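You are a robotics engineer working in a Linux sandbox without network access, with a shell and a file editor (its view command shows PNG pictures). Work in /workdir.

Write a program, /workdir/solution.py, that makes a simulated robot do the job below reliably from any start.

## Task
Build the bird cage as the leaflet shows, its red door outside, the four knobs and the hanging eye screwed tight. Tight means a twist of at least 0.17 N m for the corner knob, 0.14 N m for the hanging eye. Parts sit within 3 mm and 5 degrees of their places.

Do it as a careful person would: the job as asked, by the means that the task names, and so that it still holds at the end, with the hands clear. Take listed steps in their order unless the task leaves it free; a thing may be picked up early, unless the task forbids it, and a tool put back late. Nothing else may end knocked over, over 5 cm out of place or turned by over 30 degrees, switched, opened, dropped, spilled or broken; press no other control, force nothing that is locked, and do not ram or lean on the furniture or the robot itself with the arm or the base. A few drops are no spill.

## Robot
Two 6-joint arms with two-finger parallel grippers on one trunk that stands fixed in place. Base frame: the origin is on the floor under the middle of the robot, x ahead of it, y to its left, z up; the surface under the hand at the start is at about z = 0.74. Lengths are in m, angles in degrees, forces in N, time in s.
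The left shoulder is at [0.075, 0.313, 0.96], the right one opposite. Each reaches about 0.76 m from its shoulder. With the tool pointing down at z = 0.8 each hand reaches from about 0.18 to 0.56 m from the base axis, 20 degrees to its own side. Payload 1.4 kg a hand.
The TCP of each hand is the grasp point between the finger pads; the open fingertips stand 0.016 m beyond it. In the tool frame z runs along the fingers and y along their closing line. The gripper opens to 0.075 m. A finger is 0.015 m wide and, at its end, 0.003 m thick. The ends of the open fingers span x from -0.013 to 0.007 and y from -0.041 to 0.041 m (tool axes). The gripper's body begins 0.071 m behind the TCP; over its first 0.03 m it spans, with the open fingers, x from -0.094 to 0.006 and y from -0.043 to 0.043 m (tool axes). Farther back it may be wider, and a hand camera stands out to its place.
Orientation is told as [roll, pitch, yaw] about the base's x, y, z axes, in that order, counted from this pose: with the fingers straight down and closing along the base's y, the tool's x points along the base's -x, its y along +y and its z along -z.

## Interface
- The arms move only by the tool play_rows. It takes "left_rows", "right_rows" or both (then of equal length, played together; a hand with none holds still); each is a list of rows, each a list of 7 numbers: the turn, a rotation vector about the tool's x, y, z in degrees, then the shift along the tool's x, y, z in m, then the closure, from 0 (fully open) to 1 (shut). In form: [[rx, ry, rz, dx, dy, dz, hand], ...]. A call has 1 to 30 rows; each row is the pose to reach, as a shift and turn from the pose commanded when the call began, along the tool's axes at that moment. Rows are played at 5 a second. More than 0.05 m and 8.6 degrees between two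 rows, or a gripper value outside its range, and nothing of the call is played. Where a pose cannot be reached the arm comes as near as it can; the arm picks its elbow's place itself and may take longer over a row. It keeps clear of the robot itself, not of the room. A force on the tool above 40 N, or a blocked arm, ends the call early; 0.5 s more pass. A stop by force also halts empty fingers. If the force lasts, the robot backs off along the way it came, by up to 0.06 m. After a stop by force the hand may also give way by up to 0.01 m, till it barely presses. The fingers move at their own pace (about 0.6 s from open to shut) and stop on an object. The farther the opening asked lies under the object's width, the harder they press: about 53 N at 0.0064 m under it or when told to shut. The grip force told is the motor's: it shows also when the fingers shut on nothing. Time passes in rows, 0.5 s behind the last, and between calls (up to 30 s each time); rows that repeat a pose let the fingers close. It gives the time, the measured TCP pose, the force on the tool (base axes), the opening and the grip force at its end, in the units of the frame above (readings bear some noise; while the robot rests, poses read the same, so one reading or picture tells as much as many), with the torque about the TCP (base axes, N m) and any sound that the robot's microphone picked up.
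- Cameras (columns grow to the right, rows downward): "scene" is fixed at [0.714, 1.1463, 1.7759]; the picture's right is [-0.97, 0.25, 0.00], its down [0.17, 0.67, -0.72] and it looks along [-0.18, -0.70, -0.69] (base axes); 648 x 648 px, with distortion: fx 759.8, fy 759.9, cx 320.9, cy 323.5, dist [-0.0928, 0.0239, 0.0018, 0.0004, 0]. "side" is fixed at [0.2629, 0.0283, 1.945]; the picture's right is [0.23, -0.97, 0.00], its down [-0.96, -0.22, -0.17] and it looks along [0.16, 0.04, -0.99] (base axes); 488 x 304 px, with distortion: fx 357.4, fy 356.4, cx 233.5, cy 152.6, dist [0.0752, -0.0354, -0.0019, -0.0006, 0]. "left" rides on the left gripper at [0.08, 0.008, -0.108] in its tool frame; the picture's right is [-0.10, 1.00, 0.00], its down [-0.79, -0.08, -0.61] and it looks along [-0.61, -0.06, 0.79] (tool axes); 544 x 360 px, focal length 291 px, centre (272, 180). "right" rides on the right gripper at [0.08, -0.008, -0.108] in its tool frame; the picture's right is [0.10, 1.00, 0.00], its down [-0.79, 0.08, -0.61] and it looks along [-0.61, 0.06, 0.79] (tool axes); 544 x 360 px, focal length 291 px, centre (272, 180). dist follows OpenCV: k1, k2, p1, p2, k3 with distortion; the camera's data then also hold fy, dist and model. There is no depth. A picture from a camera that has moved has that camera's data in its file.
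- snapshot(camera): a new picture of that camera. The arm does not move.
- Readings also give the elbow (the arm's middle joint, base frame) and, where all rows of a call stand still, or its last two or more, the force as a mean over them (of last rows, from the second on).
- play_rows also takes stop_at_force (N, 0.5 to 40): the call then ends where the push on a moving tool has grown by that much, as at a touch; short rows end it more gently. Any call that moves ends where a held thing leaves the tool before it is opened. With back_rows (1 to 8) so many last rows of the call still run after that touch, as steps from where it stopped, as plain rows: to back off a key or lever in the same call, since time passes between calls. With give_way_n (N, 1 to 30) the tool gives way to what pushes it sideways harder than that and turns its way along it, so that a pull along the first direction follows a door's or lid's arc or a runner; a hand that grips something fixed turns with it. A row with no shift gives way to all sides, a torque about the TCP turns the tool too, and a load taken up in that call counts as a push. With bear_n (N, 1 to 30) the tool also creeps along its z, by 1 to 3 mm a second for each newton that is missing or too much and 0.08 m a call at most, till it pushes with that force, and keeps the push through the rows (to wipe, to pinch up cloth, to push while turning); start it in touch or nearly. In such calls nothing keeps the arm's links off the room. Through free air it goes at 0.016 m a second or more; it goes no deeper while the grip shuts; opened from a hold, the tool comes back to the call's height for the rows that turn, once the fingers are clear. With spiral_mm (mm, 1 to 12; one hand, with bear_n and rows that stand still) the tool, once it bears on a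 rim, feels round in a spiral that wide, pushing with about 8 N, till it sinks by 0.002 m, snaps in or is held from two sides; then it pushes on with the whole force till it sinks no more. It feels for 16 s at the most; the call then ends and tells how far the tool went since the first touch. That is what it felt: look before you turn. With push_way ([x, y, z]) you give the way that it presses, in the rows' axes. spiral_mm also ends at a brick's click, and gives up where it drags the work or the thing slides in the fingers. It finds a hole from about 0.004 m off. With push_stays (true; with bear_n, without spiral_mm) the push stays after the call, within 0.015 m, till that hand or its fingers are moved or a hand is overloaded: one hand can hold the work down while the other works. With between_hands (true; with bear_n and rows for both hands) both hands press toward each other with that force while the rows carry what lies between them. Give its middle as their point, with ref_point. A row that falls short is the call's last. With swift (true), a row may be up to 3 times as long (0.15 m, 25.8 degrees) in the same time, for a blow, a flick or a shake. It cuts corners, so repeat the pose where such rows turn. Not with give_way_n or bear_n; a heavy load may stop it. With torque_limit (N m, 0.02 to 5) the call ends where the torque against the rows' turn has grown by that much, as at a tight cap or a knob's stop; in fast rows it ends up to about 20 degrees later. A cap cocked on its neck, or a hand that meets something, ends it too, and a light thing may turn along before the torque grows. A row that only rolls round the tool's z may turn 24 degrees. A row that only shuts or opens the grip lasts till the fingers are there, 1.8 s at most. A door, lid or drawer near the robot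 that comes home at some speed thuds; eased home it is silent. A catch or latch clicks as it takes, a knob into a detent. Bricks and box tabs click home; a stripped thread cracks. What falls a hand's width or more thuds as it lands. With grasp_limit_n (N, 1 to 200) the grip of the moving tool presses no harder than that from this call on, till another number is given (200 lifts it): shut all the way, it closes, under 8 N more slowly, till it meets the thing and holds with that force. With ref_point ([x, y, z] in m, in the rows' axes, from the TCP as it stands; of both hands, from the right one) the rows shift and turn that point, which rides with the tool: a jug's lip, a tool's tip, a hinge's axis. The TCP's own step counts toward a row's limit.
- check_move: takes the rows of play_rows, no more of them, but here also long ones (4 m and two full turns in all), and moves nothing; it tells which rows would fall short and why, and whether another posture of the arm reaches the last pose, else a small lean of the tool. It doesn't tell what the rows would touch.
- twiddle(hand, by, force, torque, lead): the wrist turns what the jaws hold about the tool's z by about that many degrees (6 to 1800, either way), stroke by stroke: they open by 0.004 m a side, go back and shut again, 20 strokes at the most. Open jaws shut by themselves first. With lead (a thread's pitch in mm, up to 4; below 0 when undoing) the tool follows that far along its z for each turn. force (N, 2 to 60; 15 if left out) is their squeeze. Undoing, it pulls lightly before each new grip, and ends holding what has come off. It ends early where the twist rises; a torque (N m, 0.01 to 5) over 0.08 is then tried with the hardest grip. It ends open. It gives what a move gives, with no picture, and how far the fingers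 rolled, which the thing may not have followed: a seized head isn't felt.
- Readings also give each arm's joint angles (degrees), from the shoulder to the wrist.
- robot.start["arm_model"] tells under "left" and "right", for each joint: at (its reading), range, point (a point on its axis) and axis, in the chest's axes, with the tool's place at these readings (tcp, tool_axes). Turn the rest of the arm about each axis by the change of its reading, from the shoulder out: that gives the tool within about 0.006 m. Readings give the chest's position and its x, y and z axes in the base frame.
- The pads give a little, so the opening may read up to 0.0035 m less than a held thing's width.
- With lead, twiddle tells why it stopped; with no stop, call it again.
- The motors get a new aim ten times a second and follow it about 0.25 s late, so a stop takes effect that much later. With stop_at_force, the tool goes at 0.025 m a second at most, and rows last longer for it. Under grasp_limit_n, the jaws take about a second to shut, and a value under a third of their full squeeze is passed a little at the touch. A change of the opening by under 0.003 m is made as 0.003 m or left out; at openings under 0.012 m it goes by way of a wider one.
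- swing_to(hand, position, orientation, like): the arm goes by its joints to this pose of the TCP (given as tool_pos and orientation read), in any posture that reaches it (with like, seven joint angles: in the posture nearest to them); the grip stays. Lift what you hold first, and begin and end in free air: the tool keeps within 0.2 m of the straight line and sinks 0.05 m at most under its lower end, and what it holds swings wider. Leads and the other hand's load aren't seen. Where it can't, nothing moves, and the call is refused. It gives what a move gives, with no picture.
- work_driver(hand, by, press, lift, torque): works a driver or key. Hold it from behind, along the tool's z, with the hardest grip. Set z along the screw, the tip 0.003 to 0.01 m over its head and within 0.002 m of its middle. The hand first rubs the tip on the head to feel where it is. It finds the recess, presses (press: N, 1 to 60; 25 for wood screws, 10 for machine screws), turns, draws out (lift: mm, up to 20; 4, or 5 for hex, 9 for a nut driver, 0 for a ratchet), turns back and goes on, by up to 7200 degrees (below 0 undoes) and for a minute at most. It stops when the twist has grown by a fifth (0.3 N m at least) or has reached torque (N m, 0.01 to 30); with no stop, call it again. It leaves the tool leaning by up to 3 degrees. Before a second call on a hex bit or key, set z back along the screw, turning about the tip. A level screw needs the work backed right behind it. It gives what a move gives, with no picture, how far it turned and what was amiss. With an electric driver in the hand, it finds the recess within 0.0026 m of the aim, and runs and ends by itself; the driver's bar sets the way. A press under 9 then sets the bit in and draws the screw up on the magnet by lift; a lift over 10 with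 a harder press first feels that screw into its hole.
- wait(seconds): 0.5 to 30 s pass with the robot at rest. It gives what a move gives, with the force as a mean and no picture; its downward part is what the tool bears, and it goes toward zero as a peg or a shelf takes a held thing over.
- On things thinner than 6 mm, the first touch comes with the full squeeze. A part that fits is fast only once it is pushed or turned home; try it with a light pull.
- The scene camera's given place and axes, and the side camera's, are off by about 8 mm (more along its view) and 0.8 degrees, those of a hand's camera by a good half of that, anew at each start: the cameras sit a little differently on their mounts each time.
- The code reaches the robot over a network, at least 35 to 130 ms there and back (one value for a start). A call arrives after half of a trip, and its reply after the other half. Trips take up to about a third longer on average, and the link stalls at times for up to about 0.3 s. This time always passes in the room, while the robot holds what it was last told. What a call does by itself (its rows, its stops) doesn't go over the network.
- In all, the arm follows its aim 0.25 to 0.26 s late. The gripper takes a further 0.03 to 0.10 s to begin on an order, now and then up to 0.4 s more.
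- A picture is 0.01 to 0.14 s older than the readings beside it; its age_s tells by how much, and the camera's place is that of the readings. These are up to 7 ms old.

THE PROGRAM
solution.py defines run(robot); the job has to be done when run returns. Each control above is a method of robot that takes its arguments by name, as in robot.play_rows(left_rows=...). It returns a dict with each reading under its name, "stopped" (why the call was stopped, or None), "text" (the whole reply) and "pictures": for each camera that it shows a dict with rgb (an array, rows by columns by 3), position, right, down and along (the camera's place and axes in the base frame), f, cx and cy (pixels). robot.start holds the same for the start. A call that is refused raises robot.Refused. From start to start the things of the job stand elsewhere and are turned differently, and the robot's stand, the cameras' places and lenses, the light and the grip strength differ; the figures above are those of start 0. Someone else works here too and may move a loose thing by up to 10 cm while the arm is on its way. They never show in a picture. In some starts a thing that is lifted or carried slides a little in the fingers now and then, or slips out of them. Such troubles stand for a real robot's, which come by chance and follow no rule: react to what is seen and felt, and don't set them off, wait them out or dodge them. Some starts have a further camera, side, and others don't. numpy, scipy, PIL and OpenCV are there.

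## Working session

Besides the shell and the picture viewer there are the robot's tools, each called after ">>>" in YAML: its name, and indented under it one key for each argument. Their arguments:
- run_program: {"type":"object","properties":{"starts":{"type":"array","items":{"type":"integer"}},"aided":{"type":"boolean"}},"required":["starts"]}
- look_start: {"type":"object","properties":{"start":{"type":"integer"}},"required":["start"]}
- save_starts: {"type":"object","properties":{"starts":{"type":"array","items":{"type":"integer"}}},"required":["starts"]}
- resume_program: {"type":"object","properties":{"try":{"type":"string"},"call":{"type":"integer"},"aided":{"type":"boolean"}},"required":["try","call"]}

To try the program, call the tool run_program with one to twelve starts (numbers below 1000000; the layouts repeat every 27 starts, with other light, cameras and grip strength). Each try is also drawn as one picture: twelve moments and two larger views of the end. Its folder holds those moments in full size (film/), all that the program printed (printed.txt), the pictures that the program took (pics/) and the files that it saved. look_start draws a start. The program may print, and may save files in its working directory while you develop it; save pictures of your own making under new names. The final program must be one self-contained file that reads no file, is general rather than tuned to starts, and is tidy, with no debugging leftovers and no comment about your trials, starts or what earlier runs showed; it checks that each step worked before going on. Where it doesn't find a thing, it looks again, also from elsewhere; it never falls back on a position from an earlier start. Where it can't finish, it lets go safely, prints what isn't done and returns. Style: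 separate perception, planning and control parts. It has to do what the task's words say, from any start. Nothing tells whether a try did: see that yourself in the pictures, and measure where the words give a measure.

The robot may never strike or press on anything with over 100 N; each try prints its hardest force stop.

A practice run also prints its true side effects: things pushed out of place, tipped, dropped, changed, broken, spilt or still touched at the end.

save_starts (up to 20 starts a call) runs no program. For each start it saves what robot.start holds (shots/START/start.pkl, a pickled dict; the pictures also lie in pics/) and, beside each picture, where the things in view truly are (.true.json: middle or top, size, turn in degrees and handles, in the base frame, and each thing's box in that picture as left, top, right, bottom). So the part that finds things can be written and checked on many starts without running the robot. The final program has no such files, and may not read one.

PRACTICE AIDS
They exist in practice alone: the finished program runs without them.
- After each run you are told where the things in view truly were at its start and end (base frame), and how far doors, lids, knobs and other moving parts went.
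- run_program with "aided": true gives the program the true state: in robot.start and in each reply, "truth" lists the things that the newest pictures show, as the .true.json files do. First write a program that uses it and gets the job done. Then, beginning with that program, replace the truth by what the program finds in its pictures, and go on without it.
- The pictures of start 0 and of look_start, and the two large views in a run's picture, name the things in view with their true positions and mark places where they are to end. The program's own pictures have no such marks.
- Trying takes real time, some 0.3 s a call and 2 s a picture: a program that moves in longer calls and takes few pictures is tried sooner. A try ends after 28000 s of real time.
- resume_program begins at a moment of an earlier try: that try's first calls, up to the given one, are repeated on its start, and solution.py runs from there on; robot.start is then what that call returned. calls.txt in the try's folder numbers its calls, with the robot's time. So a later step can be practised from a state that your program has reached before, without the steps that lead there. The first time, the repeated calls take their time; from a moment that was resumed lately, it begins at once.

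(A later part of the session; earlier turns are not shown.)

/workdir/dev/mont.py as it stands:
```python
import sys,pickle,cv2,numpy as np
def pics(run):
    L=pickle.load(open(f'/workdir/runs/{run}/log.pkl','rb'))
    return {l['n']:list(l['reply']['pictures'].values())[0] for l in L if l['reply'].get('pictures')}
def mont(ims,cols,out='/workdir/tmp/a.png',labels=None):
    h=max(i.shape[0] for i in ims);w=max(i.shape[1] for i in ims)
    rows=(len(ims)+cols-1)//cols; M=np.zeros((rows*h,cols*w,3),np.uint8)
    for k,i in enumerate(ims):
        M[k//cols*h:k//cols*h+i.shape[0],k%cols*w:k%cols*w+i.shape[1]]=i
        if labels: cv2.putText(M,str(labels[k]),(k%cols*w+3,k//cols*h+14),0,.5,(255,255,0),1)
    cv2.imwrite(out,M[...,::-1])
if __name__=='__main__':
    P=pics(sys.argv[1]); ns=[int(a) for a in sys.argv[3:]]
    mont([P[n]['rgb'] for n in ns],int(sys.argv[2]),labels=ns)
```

```bash
cd /workdir; ls runs/ | tail; cat runs/010_start1/log.txt | tail -30; cat runs/010_start1/trace.txt | tail; wc -l src/*.py dev/harness.py dev/env.py
```

```text
004_start8
005_start19
006_start6
007_start1
007_start2
007_start3
008_start1
009_start1
010_start1
010_start12
    raise Trouble(f"the {hand} arm finds no free path")
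cage.Trouble: the right arm finds no free path

[3 5s 5r] table False [  0.    0.  -12.5] 0 0
[3 5s 5r] leaflet False [ 76.93   0.   132.25] 0 0
[3 5s 5r] rack False [-130.3    37.75   24.  ] 0 0
[3 5s 5r] base False [ 0.  0. 98.] 0 0
[3 5s 5r] tray False [ 0.  0. 13.] 0 0
[3 5s 5r] cup 1 False [ 0.  0. 15.] 0 0
[3 5s 5r] cup 2 False [ 0.  0. 15.] 0 0
[3 5s 5r] perch 1 False [ 0.   0.  39.5] 0 0
[3 5s 5r] perch 2 False [ 0.   0.  39.5] 0 0
[3 5s 5r] post 1 False [ 0.  0. 80.] 0 0
[3 5s 5r] post 2 False [ 0.  0. 80.] 0 0
[3 5s 5r] post 3 False [ 0.  0. 80.] 0 0
[3 5s 5r] post 4 False [ 0.  0. 80.] 0 0
[3 5s 5r] short 1 False [ 0.   0.  75.5] 0 0
[3 5s 5r] short 2 False [ 0.   0.  75.5] 0 0
[3 5s 5r] long False [ 0.   0.  75.5] 0 0
[3 5s 5r] doorway False [ 0.  -5.  75.5] 0 0
[3 5s 5r] door False [  0. -10.  33.] 0 0
[3 5s 5r] roof False [ 0.   0.  31.5] 0 0
[3 5s 5r] knob 1 False [ 0.   0.  14.5] 0 0
[3 5s 5r] knob 2 False [ 0.   0.  14.5] 0 0
[3 5s 5r] knob 3 False [ 0.   0.  14.5] 0 0
[3 5s 5r] knob 4 False [ 0.   0.  14.5] 0 0
[3 5s 5r] eye False [ 0.    0.   21.08] 0 0
[3 5s 5r] left [ 0.  0.  0.  0.  0. -0.] [ 0.    0.05  0.1   0.35  1.7  -0.  ] [0.0 0.0 0.0 | 0.1 -0.9 0.0]
[3 5s 5r] right [-0.  0.  0.  0.  0.  0.] [ 0.    0.05  0.1   0.35  1.7  -0.  ] [0.0 0.0 0.0 | 0.1 -0.9 0.0]
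[3 5s 5r] CHECKPOINT 
right_orientation: [0.2, 0.3, 0.3]
right_contact_force: [-0.2, 0.1, 0.0]
right_wrist_torque: [0.04, 0.01, -0.05]
right_opening: 0.0749
right_grip_force: 0.0
right_joint angles: [42.1, 13.8, 0.0, 79.6, 86.7, 89.6, 41.9]
right_elbow: [0.1209, -0.2441, 1.2161]
left joints allow a turn about the tool's z of: [70.0, -180.0]
chest position: [-0.0, 0.0, 0.9599]
chest axes: [[1.0, 0.0, 0.0], [0.0, 1.0, 0.0], [0.0, 0.0, 1.0]]
   137 src/a_geom.py
   138 src/b_shape.py
   138 src/c_arm.py
   318 src/d_see.py
   245 src/e_kit.py
   329 src/f_world.py
   176 src/g_find.py
   336 src/h_plan.py
   118 src/i_ctrl.py
    93 src/j_job.py
    62 dev/harness.py
    36 dev/env.py
  2126 total
```

```bash
cd /workdir; cat src/a_geom.py src/b_shape.py src/c_arm.py
```

```text
"""Builds the bird cage with two arms.

Parts of the program: geometry (frames, the kit's shapes, the arms), perception (edge fitting of
those shapes in pictures), planning (reach and clearance), control (moves and visual servoing)
and the job's steps.  Lengths are in m; angles are in radians unless a name says otherwise.
"""
import collections
import functools
import itertools
import math

import cv2
import numpy as np
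from scipy.sparse import csgraph
from scipy.spatial.distance import cdist
from scipy.spatial.transform import Rotation

# ---------------------------------------------------------------------------- geometry: frames

MM = 0.001
DEG = math.pi / 180
TABLE_Z = 0.74
EX, EY, EZ = np.eye(3)
HANDS = ("left", "right")


def unit(v):
    return np.asarray(v, float) / (np.linalg.norm(v) + 1e-12)


def rot_x(a):
    c, s = math.cos(a), math.sin(a)
    return np.array([[1, 0, 0], [0, c, -s], [0, s, c]])


def rot_y(a):
    c, s = math.cos(a), math.sin(a)
    return np.array([[c, 0, s], [0, 1, 0], [-s, 0, c]])


def rot_z(a):
    c, s = math.cos(a), math.sin(a)
    return np.array([[c, -s, 0], [s, c, 0], [0, 0, 1]])


def skew(v):
    return np.array([[0, -v[2], v[1]], [v[2], 0, -v[0]], [-v[1], v[0], 0]])


def rot(vector):
    return cv2.Rodrigues(np.asarray(vector, float).reshape(3, 1))[0]


def rotvec(R):
    w = 0.5 * np.array([R[2, 1] - R[1, 2], R[0, 2] - R[2, 0], R[1, 0] - R[0, 1]])
    s, c = math.sqrt(w @ w), 0.5 * (R[0, 0] + R[1, 1] + R[2, 2] - 1)
    if s < 1e-4:
        return w if c > 0 else Rotation.from_matrix(R).as_rotvec()
    return w * (math.atan2(s, c) / s)


def pose(p=(0, 0, 0), R=None):
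    T = np.eye(4)
    T[:3, 3] = p
    if R is not None:
        T[:3, :3] = R
    return T


def flat_pose(x, y, yaw, z=TABLE_Z):
    return pose((x, y, z), rot_z(yaw))


def inv(T):
    return pose(-T[:3, :3].T @ T[:3, 3], T[:3, :3].T)


def apply(T, points):
    return np.asarray(points, float) @ T[:3, :3].T + T[:3, 3]


def shifted(T, offset):
    """The pose moved by an offset given in the outer frame."""
    return pose(T[:3, 3] + offset, T[:3, :3])


def turned(T, R, about):
    """The pose turned by R about a point, both given in the outer frame."""
    return pose(about + R @ (T[:3, 3] - about), R @ T[:3, :3])


def nudge(T, d):
    """The pose changed by d: a shift and a turn about its own origin, in the outer frame."""
    return pose(T[:3, 3] + d[:3], rot(d[3:]) @ T[:3, :3])


def gap(T, U):
    """The d for which nudge(U, d) is T."""
    return np.concatenate([T[:3, 3] - U[:3, 3], rotvec(T[:3, :3] @ U[:3, :3].T)])


def lever(arm):
    """Carries a small shift and turn to a point that lies an arm's length away."""
    return np.block([[np.eye(3), -skew(arm)], [np.zeros((3, 3)), np.eye(3)]])


def twice(R):
    """Turns the shift and the turn of a small motion alike."""
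    return np.kron(np.eye(2), R)


def spread(shift, turn):
    """The covariance of a pose, from its deviations in mm and in degrees."""
    return np.diag(np.concatenate([np.broadcast_to(shift, 3) * MM, np.broadcast_to(turn, 3) * DEG]) ** 2)


def yaw_of(T):
    return math.atan2(T[1, 0], T[0, 0])


def tilt_of(T):
    return math.acos(np.clip(T[2, 2], -1, 1))


def wrap(a, period=2 * math.pi):
    return (a + period / 2) % period - period / 2


def align(a, b):
    """The least turn that takes direction a to direction b."""
    a, b = unit(a), unit(b)
    axis = np.cross(a, b)
    s = np.linalg.norm(axis)
    if s < 1e-9:
        return np.eye(3) if a @ b > 0 else rot(math.pi * unit(np.cross(a, EX if abs(a[0]) < 0.9 else EY)))
    return rot(axis / s * math.atan2(s, a @ b))


# ---------------------------------------------------------------------------- geometry: shapes

BOX, TUBE, BALL = 0, 1, 2
UNKNOWN, TABLE, WOOD, DARK, PINE, CANE, BRASS, GREEN, YELLOW, RED, BLACK, PAPER, HOLE = range(13)
CORNERS = np.array(list(itertools.product((-1.0, 1.0), repeat=3)))


class Shape:
    """A rigid thing made of boxes, tubes and balls, given in mm, with the edges that a camera sees."""

    def __init__(self):
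        self.solids, self.lines, self.rounds = [], [], []

    def box(self, x, y, z, material, R=None, edges=True):
        lo, hi = np.sort(np.array([x, y, z], float) * MM, axis=1).T
        R = np.eye(3) if R is None else R
        centre, half = R @ (lo + hi) / 2, (hi - lo) / 2
        for axis, s, t in itertools.product(range(3) if edges else (), (-1, 1), (-1, 1)):
            n1, n2 = s * R[:, (axis + 1) % 3], t * R[:, (axis + 2) % 3]
            mid = centre + n1 * half[(axis + 1) % 3] + n2 * half[(axis + 2) % 3]
            run = R[:, axis] * half[axis]
            self.lines.append((mid - run, mid + run, n1, n2, len(self.solids)))
        self.solids.append((BOX, R, centre, half, 0.0, material))
        return self

    def tube(self, a, b, radius, material, bore=0.0, rims=True, edges=True):
        a, b = np.array(a, float) * MM, np.array(b, float) * MM
        radius, bore, R = radius * MM, bore * MM, align(EZ, b - a)
        count = 12 if radius < 0.007 else 24
        circles = [(radius, 1)] + ([(bore, -1)] if bore else [])
        for (end, up), (r, out) in itertools.product(((a, -1), (b, 1)) if rims and edges else (), circles):
            for angle in np.arange(count) * 2 * math.pi / count:
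                radial = R @ (math.cos(angle), math.sin(angle), 0)
                run = np.cross(R[:, 2], radial) * r * math.pi / count
                mid = end + radial * r * (1 - (math.pi / count) ** 2 / 6)
                self.lines.append((mid - run, mid + run, up * R[:, 2], out * radial, len(self.solids)))
        if edges:
            self.rounds.append(len(self.solids))
        half = np.array([radius, radius, np.linalg.norm(b - a) / 2])
        self.solids.append((TUBE, R, (a + b) / 2, half, bore, material))
        return self

    def ball(self, centre, radius, material):
        self.rounds.append(len(self.solids))
        self.solids.append((BALL, np.eye(3), np.array(centre, float) * MM, np.full(3, radius * MM), 0.0, material))
        return self

    def include(self, other, T):
        """Adds the solids of another shape that stands at the pose T."""
        first, R = len(self.solids), T[:3, :3]
        self.solids += [(kind, R @ axes, apply(T, centre), *rest) for kind, axes, centre, *rest in other.solids]
        self.lines += [(apply(T, a), apply(T, b), R @ n1, R @ n2, first + solid) for a, b, n1, n2, solid in other.lines]
        self.rounds += [first + solid for solid in other.rounds]
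        return self

    def done(self):
        self.kind, self.R, self.centre, self.half, self.bore, self.material = map(np.array, zip(*self.solids))
        self.corners = self.centre[:, None] + np.einsum("nij,nkj->nki", self.R, CORNERS * self.half[:, None])
        self.lo, self.hi = self.corners.min((0, 1)), self.corners.max((0, 1))
        self.axes = self.R.transpose(1, 2, 0).reshape(3, -1)
        self.origin = np.einsum("nji,nj->in", self.R, self.centre)
        lines = [np.array(column) for column in zip(*self.lines)] or [np.zeros((0, 3))] * 4 + [np.zeros(0, int)]
        self.line_a, self.line_b, self.line_n1, self.line_n2, self.line_solid = lines
        rounds = np.array(self.rounds, int)
        self.tubes, self.balls = rounds[self.kind[rounds] == TUBE], rounds[self.kind[rounds] == BALL]
        return self

    def distance(self, points):
        """How far points are from the nearest solid; negative inside."""
        x, y, z = ((points @ self.axes).reshape(len(points), 3, -1) - self.origin).transpose(1, 0, 2)
        boxes, radius = self.kind == BOX, np.sqrt(x * x + y * y + z * z * (self.kind == BALL))
        ring = np.maximum(radius - self.half[:, 0], np.where(self.bore > 0, self.bore, -1) - radius)
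        x, y = np.where(boxes, np.abs(x) - self.half[:, 0], ring), np.where(boxes, np.abs(y) - self.half[:, 1], -1)
        z = np.where(self.kind == BALL, -1, np.abs(z) - self.half[:, 2])
        outside = np.sqrt(np.maximum(x, 0) ** 2 + np.maximum(y, 0) ** 2 + np.maximum(z, 0) ** 2)
        return (outside + np.minimum(np.maximum(np.maximum(x, y), z), 0)).min(1)

    def skin(self, count, rng):
        """Points spread evenly over the surface, their normals and materials, and the area of each."""
        a, b, c = self.half.T
        faces = np.where((self.kind == BOX)[:, None], 8 * np.stack([b * c, a * c, a * b], 1),
                         math.pi * np.stack([4 * a * c, 4 * self.bore * c, 2 * (a * a - self.bore ** 2)], 1))
        faces[self.kind == BALL, 1:] = 0
        steps = (np.arange(count) + 0.5) / count * faces.sum()
        solid, face = np.divmod(np.searchsorted(np.cumsum(faces), steps), 3)
        half, bore, kind = self.half[solid], self.bore[solid], self.kind[solid]
        normal = np.eye(3)[face] * rng.choice((-1, 1), (count, 1))
        point = np.where(normal != 0, normal, rng.uniform(-1, 1, (count, 3))) * half
        angle = np.arange(count) * 2.39996
        radial = np.stack([np.cos(angle), np.sin(angle), np.zeros(count)], 1)
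        radius = np.choose(face, (half[:, 0], bore, np.sqrt(rng.uniform(bore ** 2, half[:, 0] ** 2))))
        tube, ball = kind == TUBE, kind == BALL
        point[tube, :2] = (radial * radius[:, None])[tube, :2]
        normal[tube & (face < 2)] = (radial * (1 - 2 * face[:, None]))[tube & (face < 2)]
        height = point[ball, 2:] / half[ball, 2:]
        normal[ball] = radial[ball] * np.sqrt(1 - height ** 2) + height * EZ
        point[ball] = normal[ball] * half[ball]
        point, normal = (np.einsum("nij,nj->ni", self.R[solid], v) for v in (point, normal))
        point += self.centre[solid]
        bare = self.distance(point + 0.5 * MM * normal) > 0.2 * MM
        return point[bare], normal[bare], self.material[solid][bare], faces.sum() / count

    def cover(self, size):
        """Balls of about that size that together enclose the shape."""
        counts = np.ceil((self.hi - self.lo) / size).astype(int)
        cell = (self.hi - self.lo) / counts
        centres = self.lo + cell * (np.array(list(np.ndindex(*counts))) + 0.5)
        radius = np.linalg.norm(cell) / 2
        centres = centres[self.distance(centres) < 0.9 * radius]
        return np.column_stack([centres, np.full(len(centres), 0.9 * radius)])

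    def outline(self, eye):
        """Edges and outlines seen from a point: their ends, solids and whether they face that point."""
        view = eye - (self.line_a + self.line_b) / 2
        facing = ((view * self.line_n1).sum(1) > 0) | ((view * self.line_n2).sum(1) > 0)
        A, B, solid = [self.line_a], [self.line_b], [self.line_solid]
        if len(self.tubes):
            axis, centre, half = self.R[self.tubes, :, 2], self.centre[self.tubes], self.half[self.tubes]
            out = eye - centre
            out -= axis * (out * axis).sum(1, keepdims=True)
            distance = np.linalg.norm(out, axis=1, keepdims=True) + 1e-9
            cos = np.minimum(half[:, :1] / distance, 1)
            for side in (-1, 1):
                mid = centre + half[:, :1] * (cos * out + side * np.sqrt(1 - cos ** 2) * np.cross(axis, out)) / distance
                A.append(mid - axis * half[:, 2:])
                B.append(mid + axis * half[:, 2:])
                solid.append(self.tubes)
        for i in self.balls:
            R, angles = align(EZ, eye - self.centre[i]), np.arange(12) * math.pi / 6
            radial = np.outer(np.cos(angles), R[:, 0]) + np.outer(np.sin(angles), R[:, 1])
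            mid, run = self.centre[i] + radial * self.half[i, 0], np.cross(R[:, 2], radial) * self.half[i, 0] / 4
            A.append(mid - run)
            B.append(mid + run)
            solid.append(np.full(12, i))
        solid = np.concatenate(solid)
        return np.vstack(A), np.vstack(B), solid, np.concatenate([facing, np.ones(len(solid) - len(facing), bool)])


# ---------------------------------------------------------------------------- geometry: the arms

LIMITS = np.array([[-148, 173], [-88, 118], [2, 175], [-88, 88], [2, 178], [-118, 118]]) * DEG
UPPER_ARM, FOREARM, WRIST_LINK = 0.264, np.array([-0.06, 0, 0.245]), 0.0741
WRIST_TO_TCP = np.array([0.044, 0, 0.1663])
TOOL_DOWN = np.diag([-1.0, 1.0, -1.0])
FULL_OPENING = 0.075
# A finger's profile in mm: z, x of the straight edge, x of the flared edge, thickness, pad's setback.
FINGER = np.array([
    (13.8, 6.6, -5.4, 2.5, 0.2), (10.8, 6.5, -7.7, 3.3, 0.15), (5.8, 6.4, -12.4, 4.2, 0.15), (-2.2, 6.4, -19.8, 5.65, 0.35),
    (-12.2, 6.5, -28.2, 7.4, 0.9), (-22.2, 6.7, -37.1, 11.4, 1.5), (-32.2, 6.7, -44.8, 15.55, 1.8),
    (-44.2, 6.8, -53.5, 20.6, 1.9), (-56.0, 6.8, -88.0, 24.0, 1.9)])
# The links' masses: link, centre of mass, kg.
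MASSES = ((1, (0, 0, 0.13), 0.6), (2, (-0.05, 0, 0.12), 0.6), (3, (0, 0, 0.04), 0.35), (5, (0, 0, 0), 0.35),
          (6, (-0.04, 0, -0.11), 0.7))


def tool_axes(pitch, yaw, roll=0.0):
    """The tool leaning by pitch from straight down toward the heading yaw, rolled about its fingers."""
    return rot_z(yaw) @ rot_y(-pitch) @ TOOL_DOWN @ rot_z(roll)


def turns(axis, angles):
    """Rotation matrices about a coordinate axis, one for each angle."""
    R, i, j = np.zeros((len(angles), 3, 3)), (axis + 1) % 3, (axis + 2) % 3
    R[:, axis, axis], R[:, i, i], R[:, j, j] = 1, np.cos(angles), np.cos(angles)
    R[:, j, i], R[:, i, j] = np.sin(angles), -np.sin(angles)
    return R


def chain(a, b, radius, count):
    return [(*p, radius) for p in np.linspace(a, b, count)]


class Kinematics:
    """One arm's joints, and its links as balls."""

    def __init__(self, hand):
        self.side = 1 if hand == "left" else -1
        self.foot = pose((0.06, 0.3 * self.side, 0.96))
        self.mount = pose((0.0797, 0.0077 * self.side, -0.1085), Rotation.from_matrix([
            (-0.0975 * self.side, -0.787, -0.6092), (0.9952, -0.077 * self.side, -0.0597 * self.side),
            (0, -0.6121, 0.7907)]).as_matrix())
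        body = [(x, y, -84, 20) for x in (-77, -44, -11) for y in (-27, 0, 27)] + [(-44, 0, z, 31) for z in (-118, -145, -172)]
        body += [(-82, 0, -110, 16), (88, 8 * self.side, -118, 19)] + chain((-8, 0, -121), (70, 7 * self.side, -119), 7, 8)
        links = [(1, chain((0, 0, 60), (0, 0, 264), 47, 5)), (2, chain((-45, 0, 30), (-60, 0, 215), 38, 6)),
                 (3, [(0, -12, 0, 36), (0, 12, 0, 36), (-52, 0, 30, 26), (-60, 0, 72, 36)]), (6, body)]
        self.link = np.concatenate([np.full(len(balls), link) for link, balls in links])
        self.balls = np.vstack([balls for _, balls in links]) * MM
        finger = []
        for z in (12.8, 9.5, 5.8, 1.5, -4, -11, -20, -31, -44, -57):
            front, back, thick = (np.interp(-z, -FINGER[:, 0], FINGER[:, k]) for k in (1, 2, 3))
            count = int((front - back) / max(thick, 5)) + 1
            finger += chain((front - thick / 2, thick / 2, z), (back + thick / 2, thick / 2, z), thick / 2, count)
        self.finger = np.array(finger + [(-6, 12, -72, 13), (-44, 12, -72, 13), (-80, 12, -72, 13)]) * MM

    def frames(self, q):
        """For rows of joint angles, the axes and origins of the six links and the tool."""
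        q = np.atleast_2d(q)
        R = [self.foot[:3, :3] @ turns(2, -self.side * q[:, 0])]
        p = [np.tile(self.foot[:3, 3], (len(q), 1))]
        for k, offset in ((1, (0.02, 0, 0)), (2, (0, 0, UPPER_ARM)), (3, FOREARM)):
            p.append(p[-1] + R[-1] @ offset)
            R.append(R[-1] @ turns(1, q[:, k]))
        p += [p[-1] + R[-1][:, :, 2] * WRIST_LINK] * 2
        R.append(R[-1] @ turns(0, -self.side * q[:, 4]))
        R.append(R[-1] @ turns(1, q[:, 5]))
        R.append(R[-1] @ rot_x(self.side * math.pi / 2))
        p.append(p[-1] + R[-1] @ WRIST_TO_TCP)
        return np.stack(R, 1), np.stack(p, 1)

    def forward(self, q):
        """The tool's pose for joint angles, or a stack of poses for rows of them."""
        R, p = self.frames(q)
        T = np.tile(np.eye(4), (len(R), 1, 1))
        T[:, :3, :3], T[:, :3, 3] = R[:, 6], p[:, 6]
        return T if np.ndim(q) == 2 else T[0]

    def axes(self, R):
        return np.stack([-self.side * R[:, 0, :, 2], R[:, 1, :, 1], R[:, 2, :, 1], R[:, 3, :, 1],
                         -self.side * R[:, 4, :, 0], R[:, 5, :, 1]], 1)

    def jacobian(self, q):
        """The tool's shift and turn for each joint's turn."""
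        R, p = self.frames(q)
        axes = self.axes(R)[0]
        return np.vstack([np.cross(axes, p[0, 6] - p[0, :6]).T, axes.T])

    def weight(self, q):
        """The torque that the arm's own weight puts on each joint."""
        R, p = self.frames(q)
        axes, torque = self.axes(R), np.zeros((len(R), 6))
        for link, centre, mass in MASSES:
            arms = (p[:, link] + R[:, link] @ centre)[:, None] - p[:, :6]
            torque += (axes * np.cross(arms, -9.8 * mass * EZ)).sum(2) * (np.arange(6) <= link)
        return torque.reshape(np.shape(q))

    def inverse(self, T):
        """Joint angles for a pose of the tool or a stack of them; nan where the arm is too short."""
        stack = inv(self.foot) @ T.reshape(-1, 4, 4)
        wrist = stack[:, :3, 3] - stack[:, :3, :3] @ WRIST_TO_TCP
        heading = np.arctan2(wrist[:, 1], wrist[:, 0])
        R = turns(2, -heading) @ stack[:, :3, :3]
        sway = np.arccos(np.clip(-self.side * R[:, 1, 2], -1, 1))
        lean = wrap(np.arctan2(R[:, 0, 2], R[:, 2, 2]) - 2.2) + 2.2
        rest = turns(0, self.side * sway) @ turns(1, -lean) @ R @ rot_x(-self.side * math.pi / 2)
        out = np.hypot(wrist[:, 0], wrist[:, 1]) - 0.02 - WRIST_LINK * np.sin(lean)
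        up, fore = wrist[:, 2] - WRIST_LINK * np.cos(lean), np.linalg.norm(FOREARM)
        cos = (out ** 2 + up ** 2 - UPPER_ARM ** 2 - fore ** 2) / (2 * UPPER_ARM * fore)
        bend = np.where(np.abs(cos) <= 1, np.arccos(np.clip(cos, -1, 1)), np.nan)
        shoulder = np.arctan2(out, up) - np.arctan2(fore * np.sin(bend), UPPER_ARM + fore * np.cos(bend))
        elbow = bend + math.atan2(-FOREARM[0], FOREARM[2])
        q = np.stack([-self.side * heading, shoulder, elbow, lean - shoulder - elbow, sway,
                      np.arctan2(rest[:, 0, 2], rest[:, 0, 0])], 1)
        return q.reshape(T.shape[:-2] + (6,))

    def fingers(self, opening):
        one = self.finger + (0, opening / 2, 0, 0)
        return np.vstack([one, one * (1, -1, 1, 1)])

    def body(self, q, opening, extra=np.zeros((0, 4))):
        """The centres and radii of the balls of the links, the fingers and extra balls on the tool."""
        R, p = self.frames(q)
        balls = np.vstack([self.balls, self.fingers(opening), extra])
        link = np.concatenate([self.link, np.full(len(balls) - len(self.link), 6)])
        centres = np.empty((len(R), len(balls), 3))
        for k in (1, 2, 3, 6):
            centres[:, link == k] = balls[link == k, :3] @ R[:, k].transpose(0, 2, 1) + p[:, k, None]
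        return centres, balls[:, 3]


def joint_room(q):
    """How far joint angles are from their stops and from a stretched elbow or wrist; negative when out of reach."""
    room = np.minimum(q - LIMITS[:, 0], LIMITS[:, 1] - q).min(-1)
    straight = np.minimum(q[..., 2] - 22 * DEG, 75 * DEG - np.abs(q[..., 4] - math.pi / 2)) / 2
    return np.nan_to_num(np.minimum(room, straight), nan=-1.0)
```

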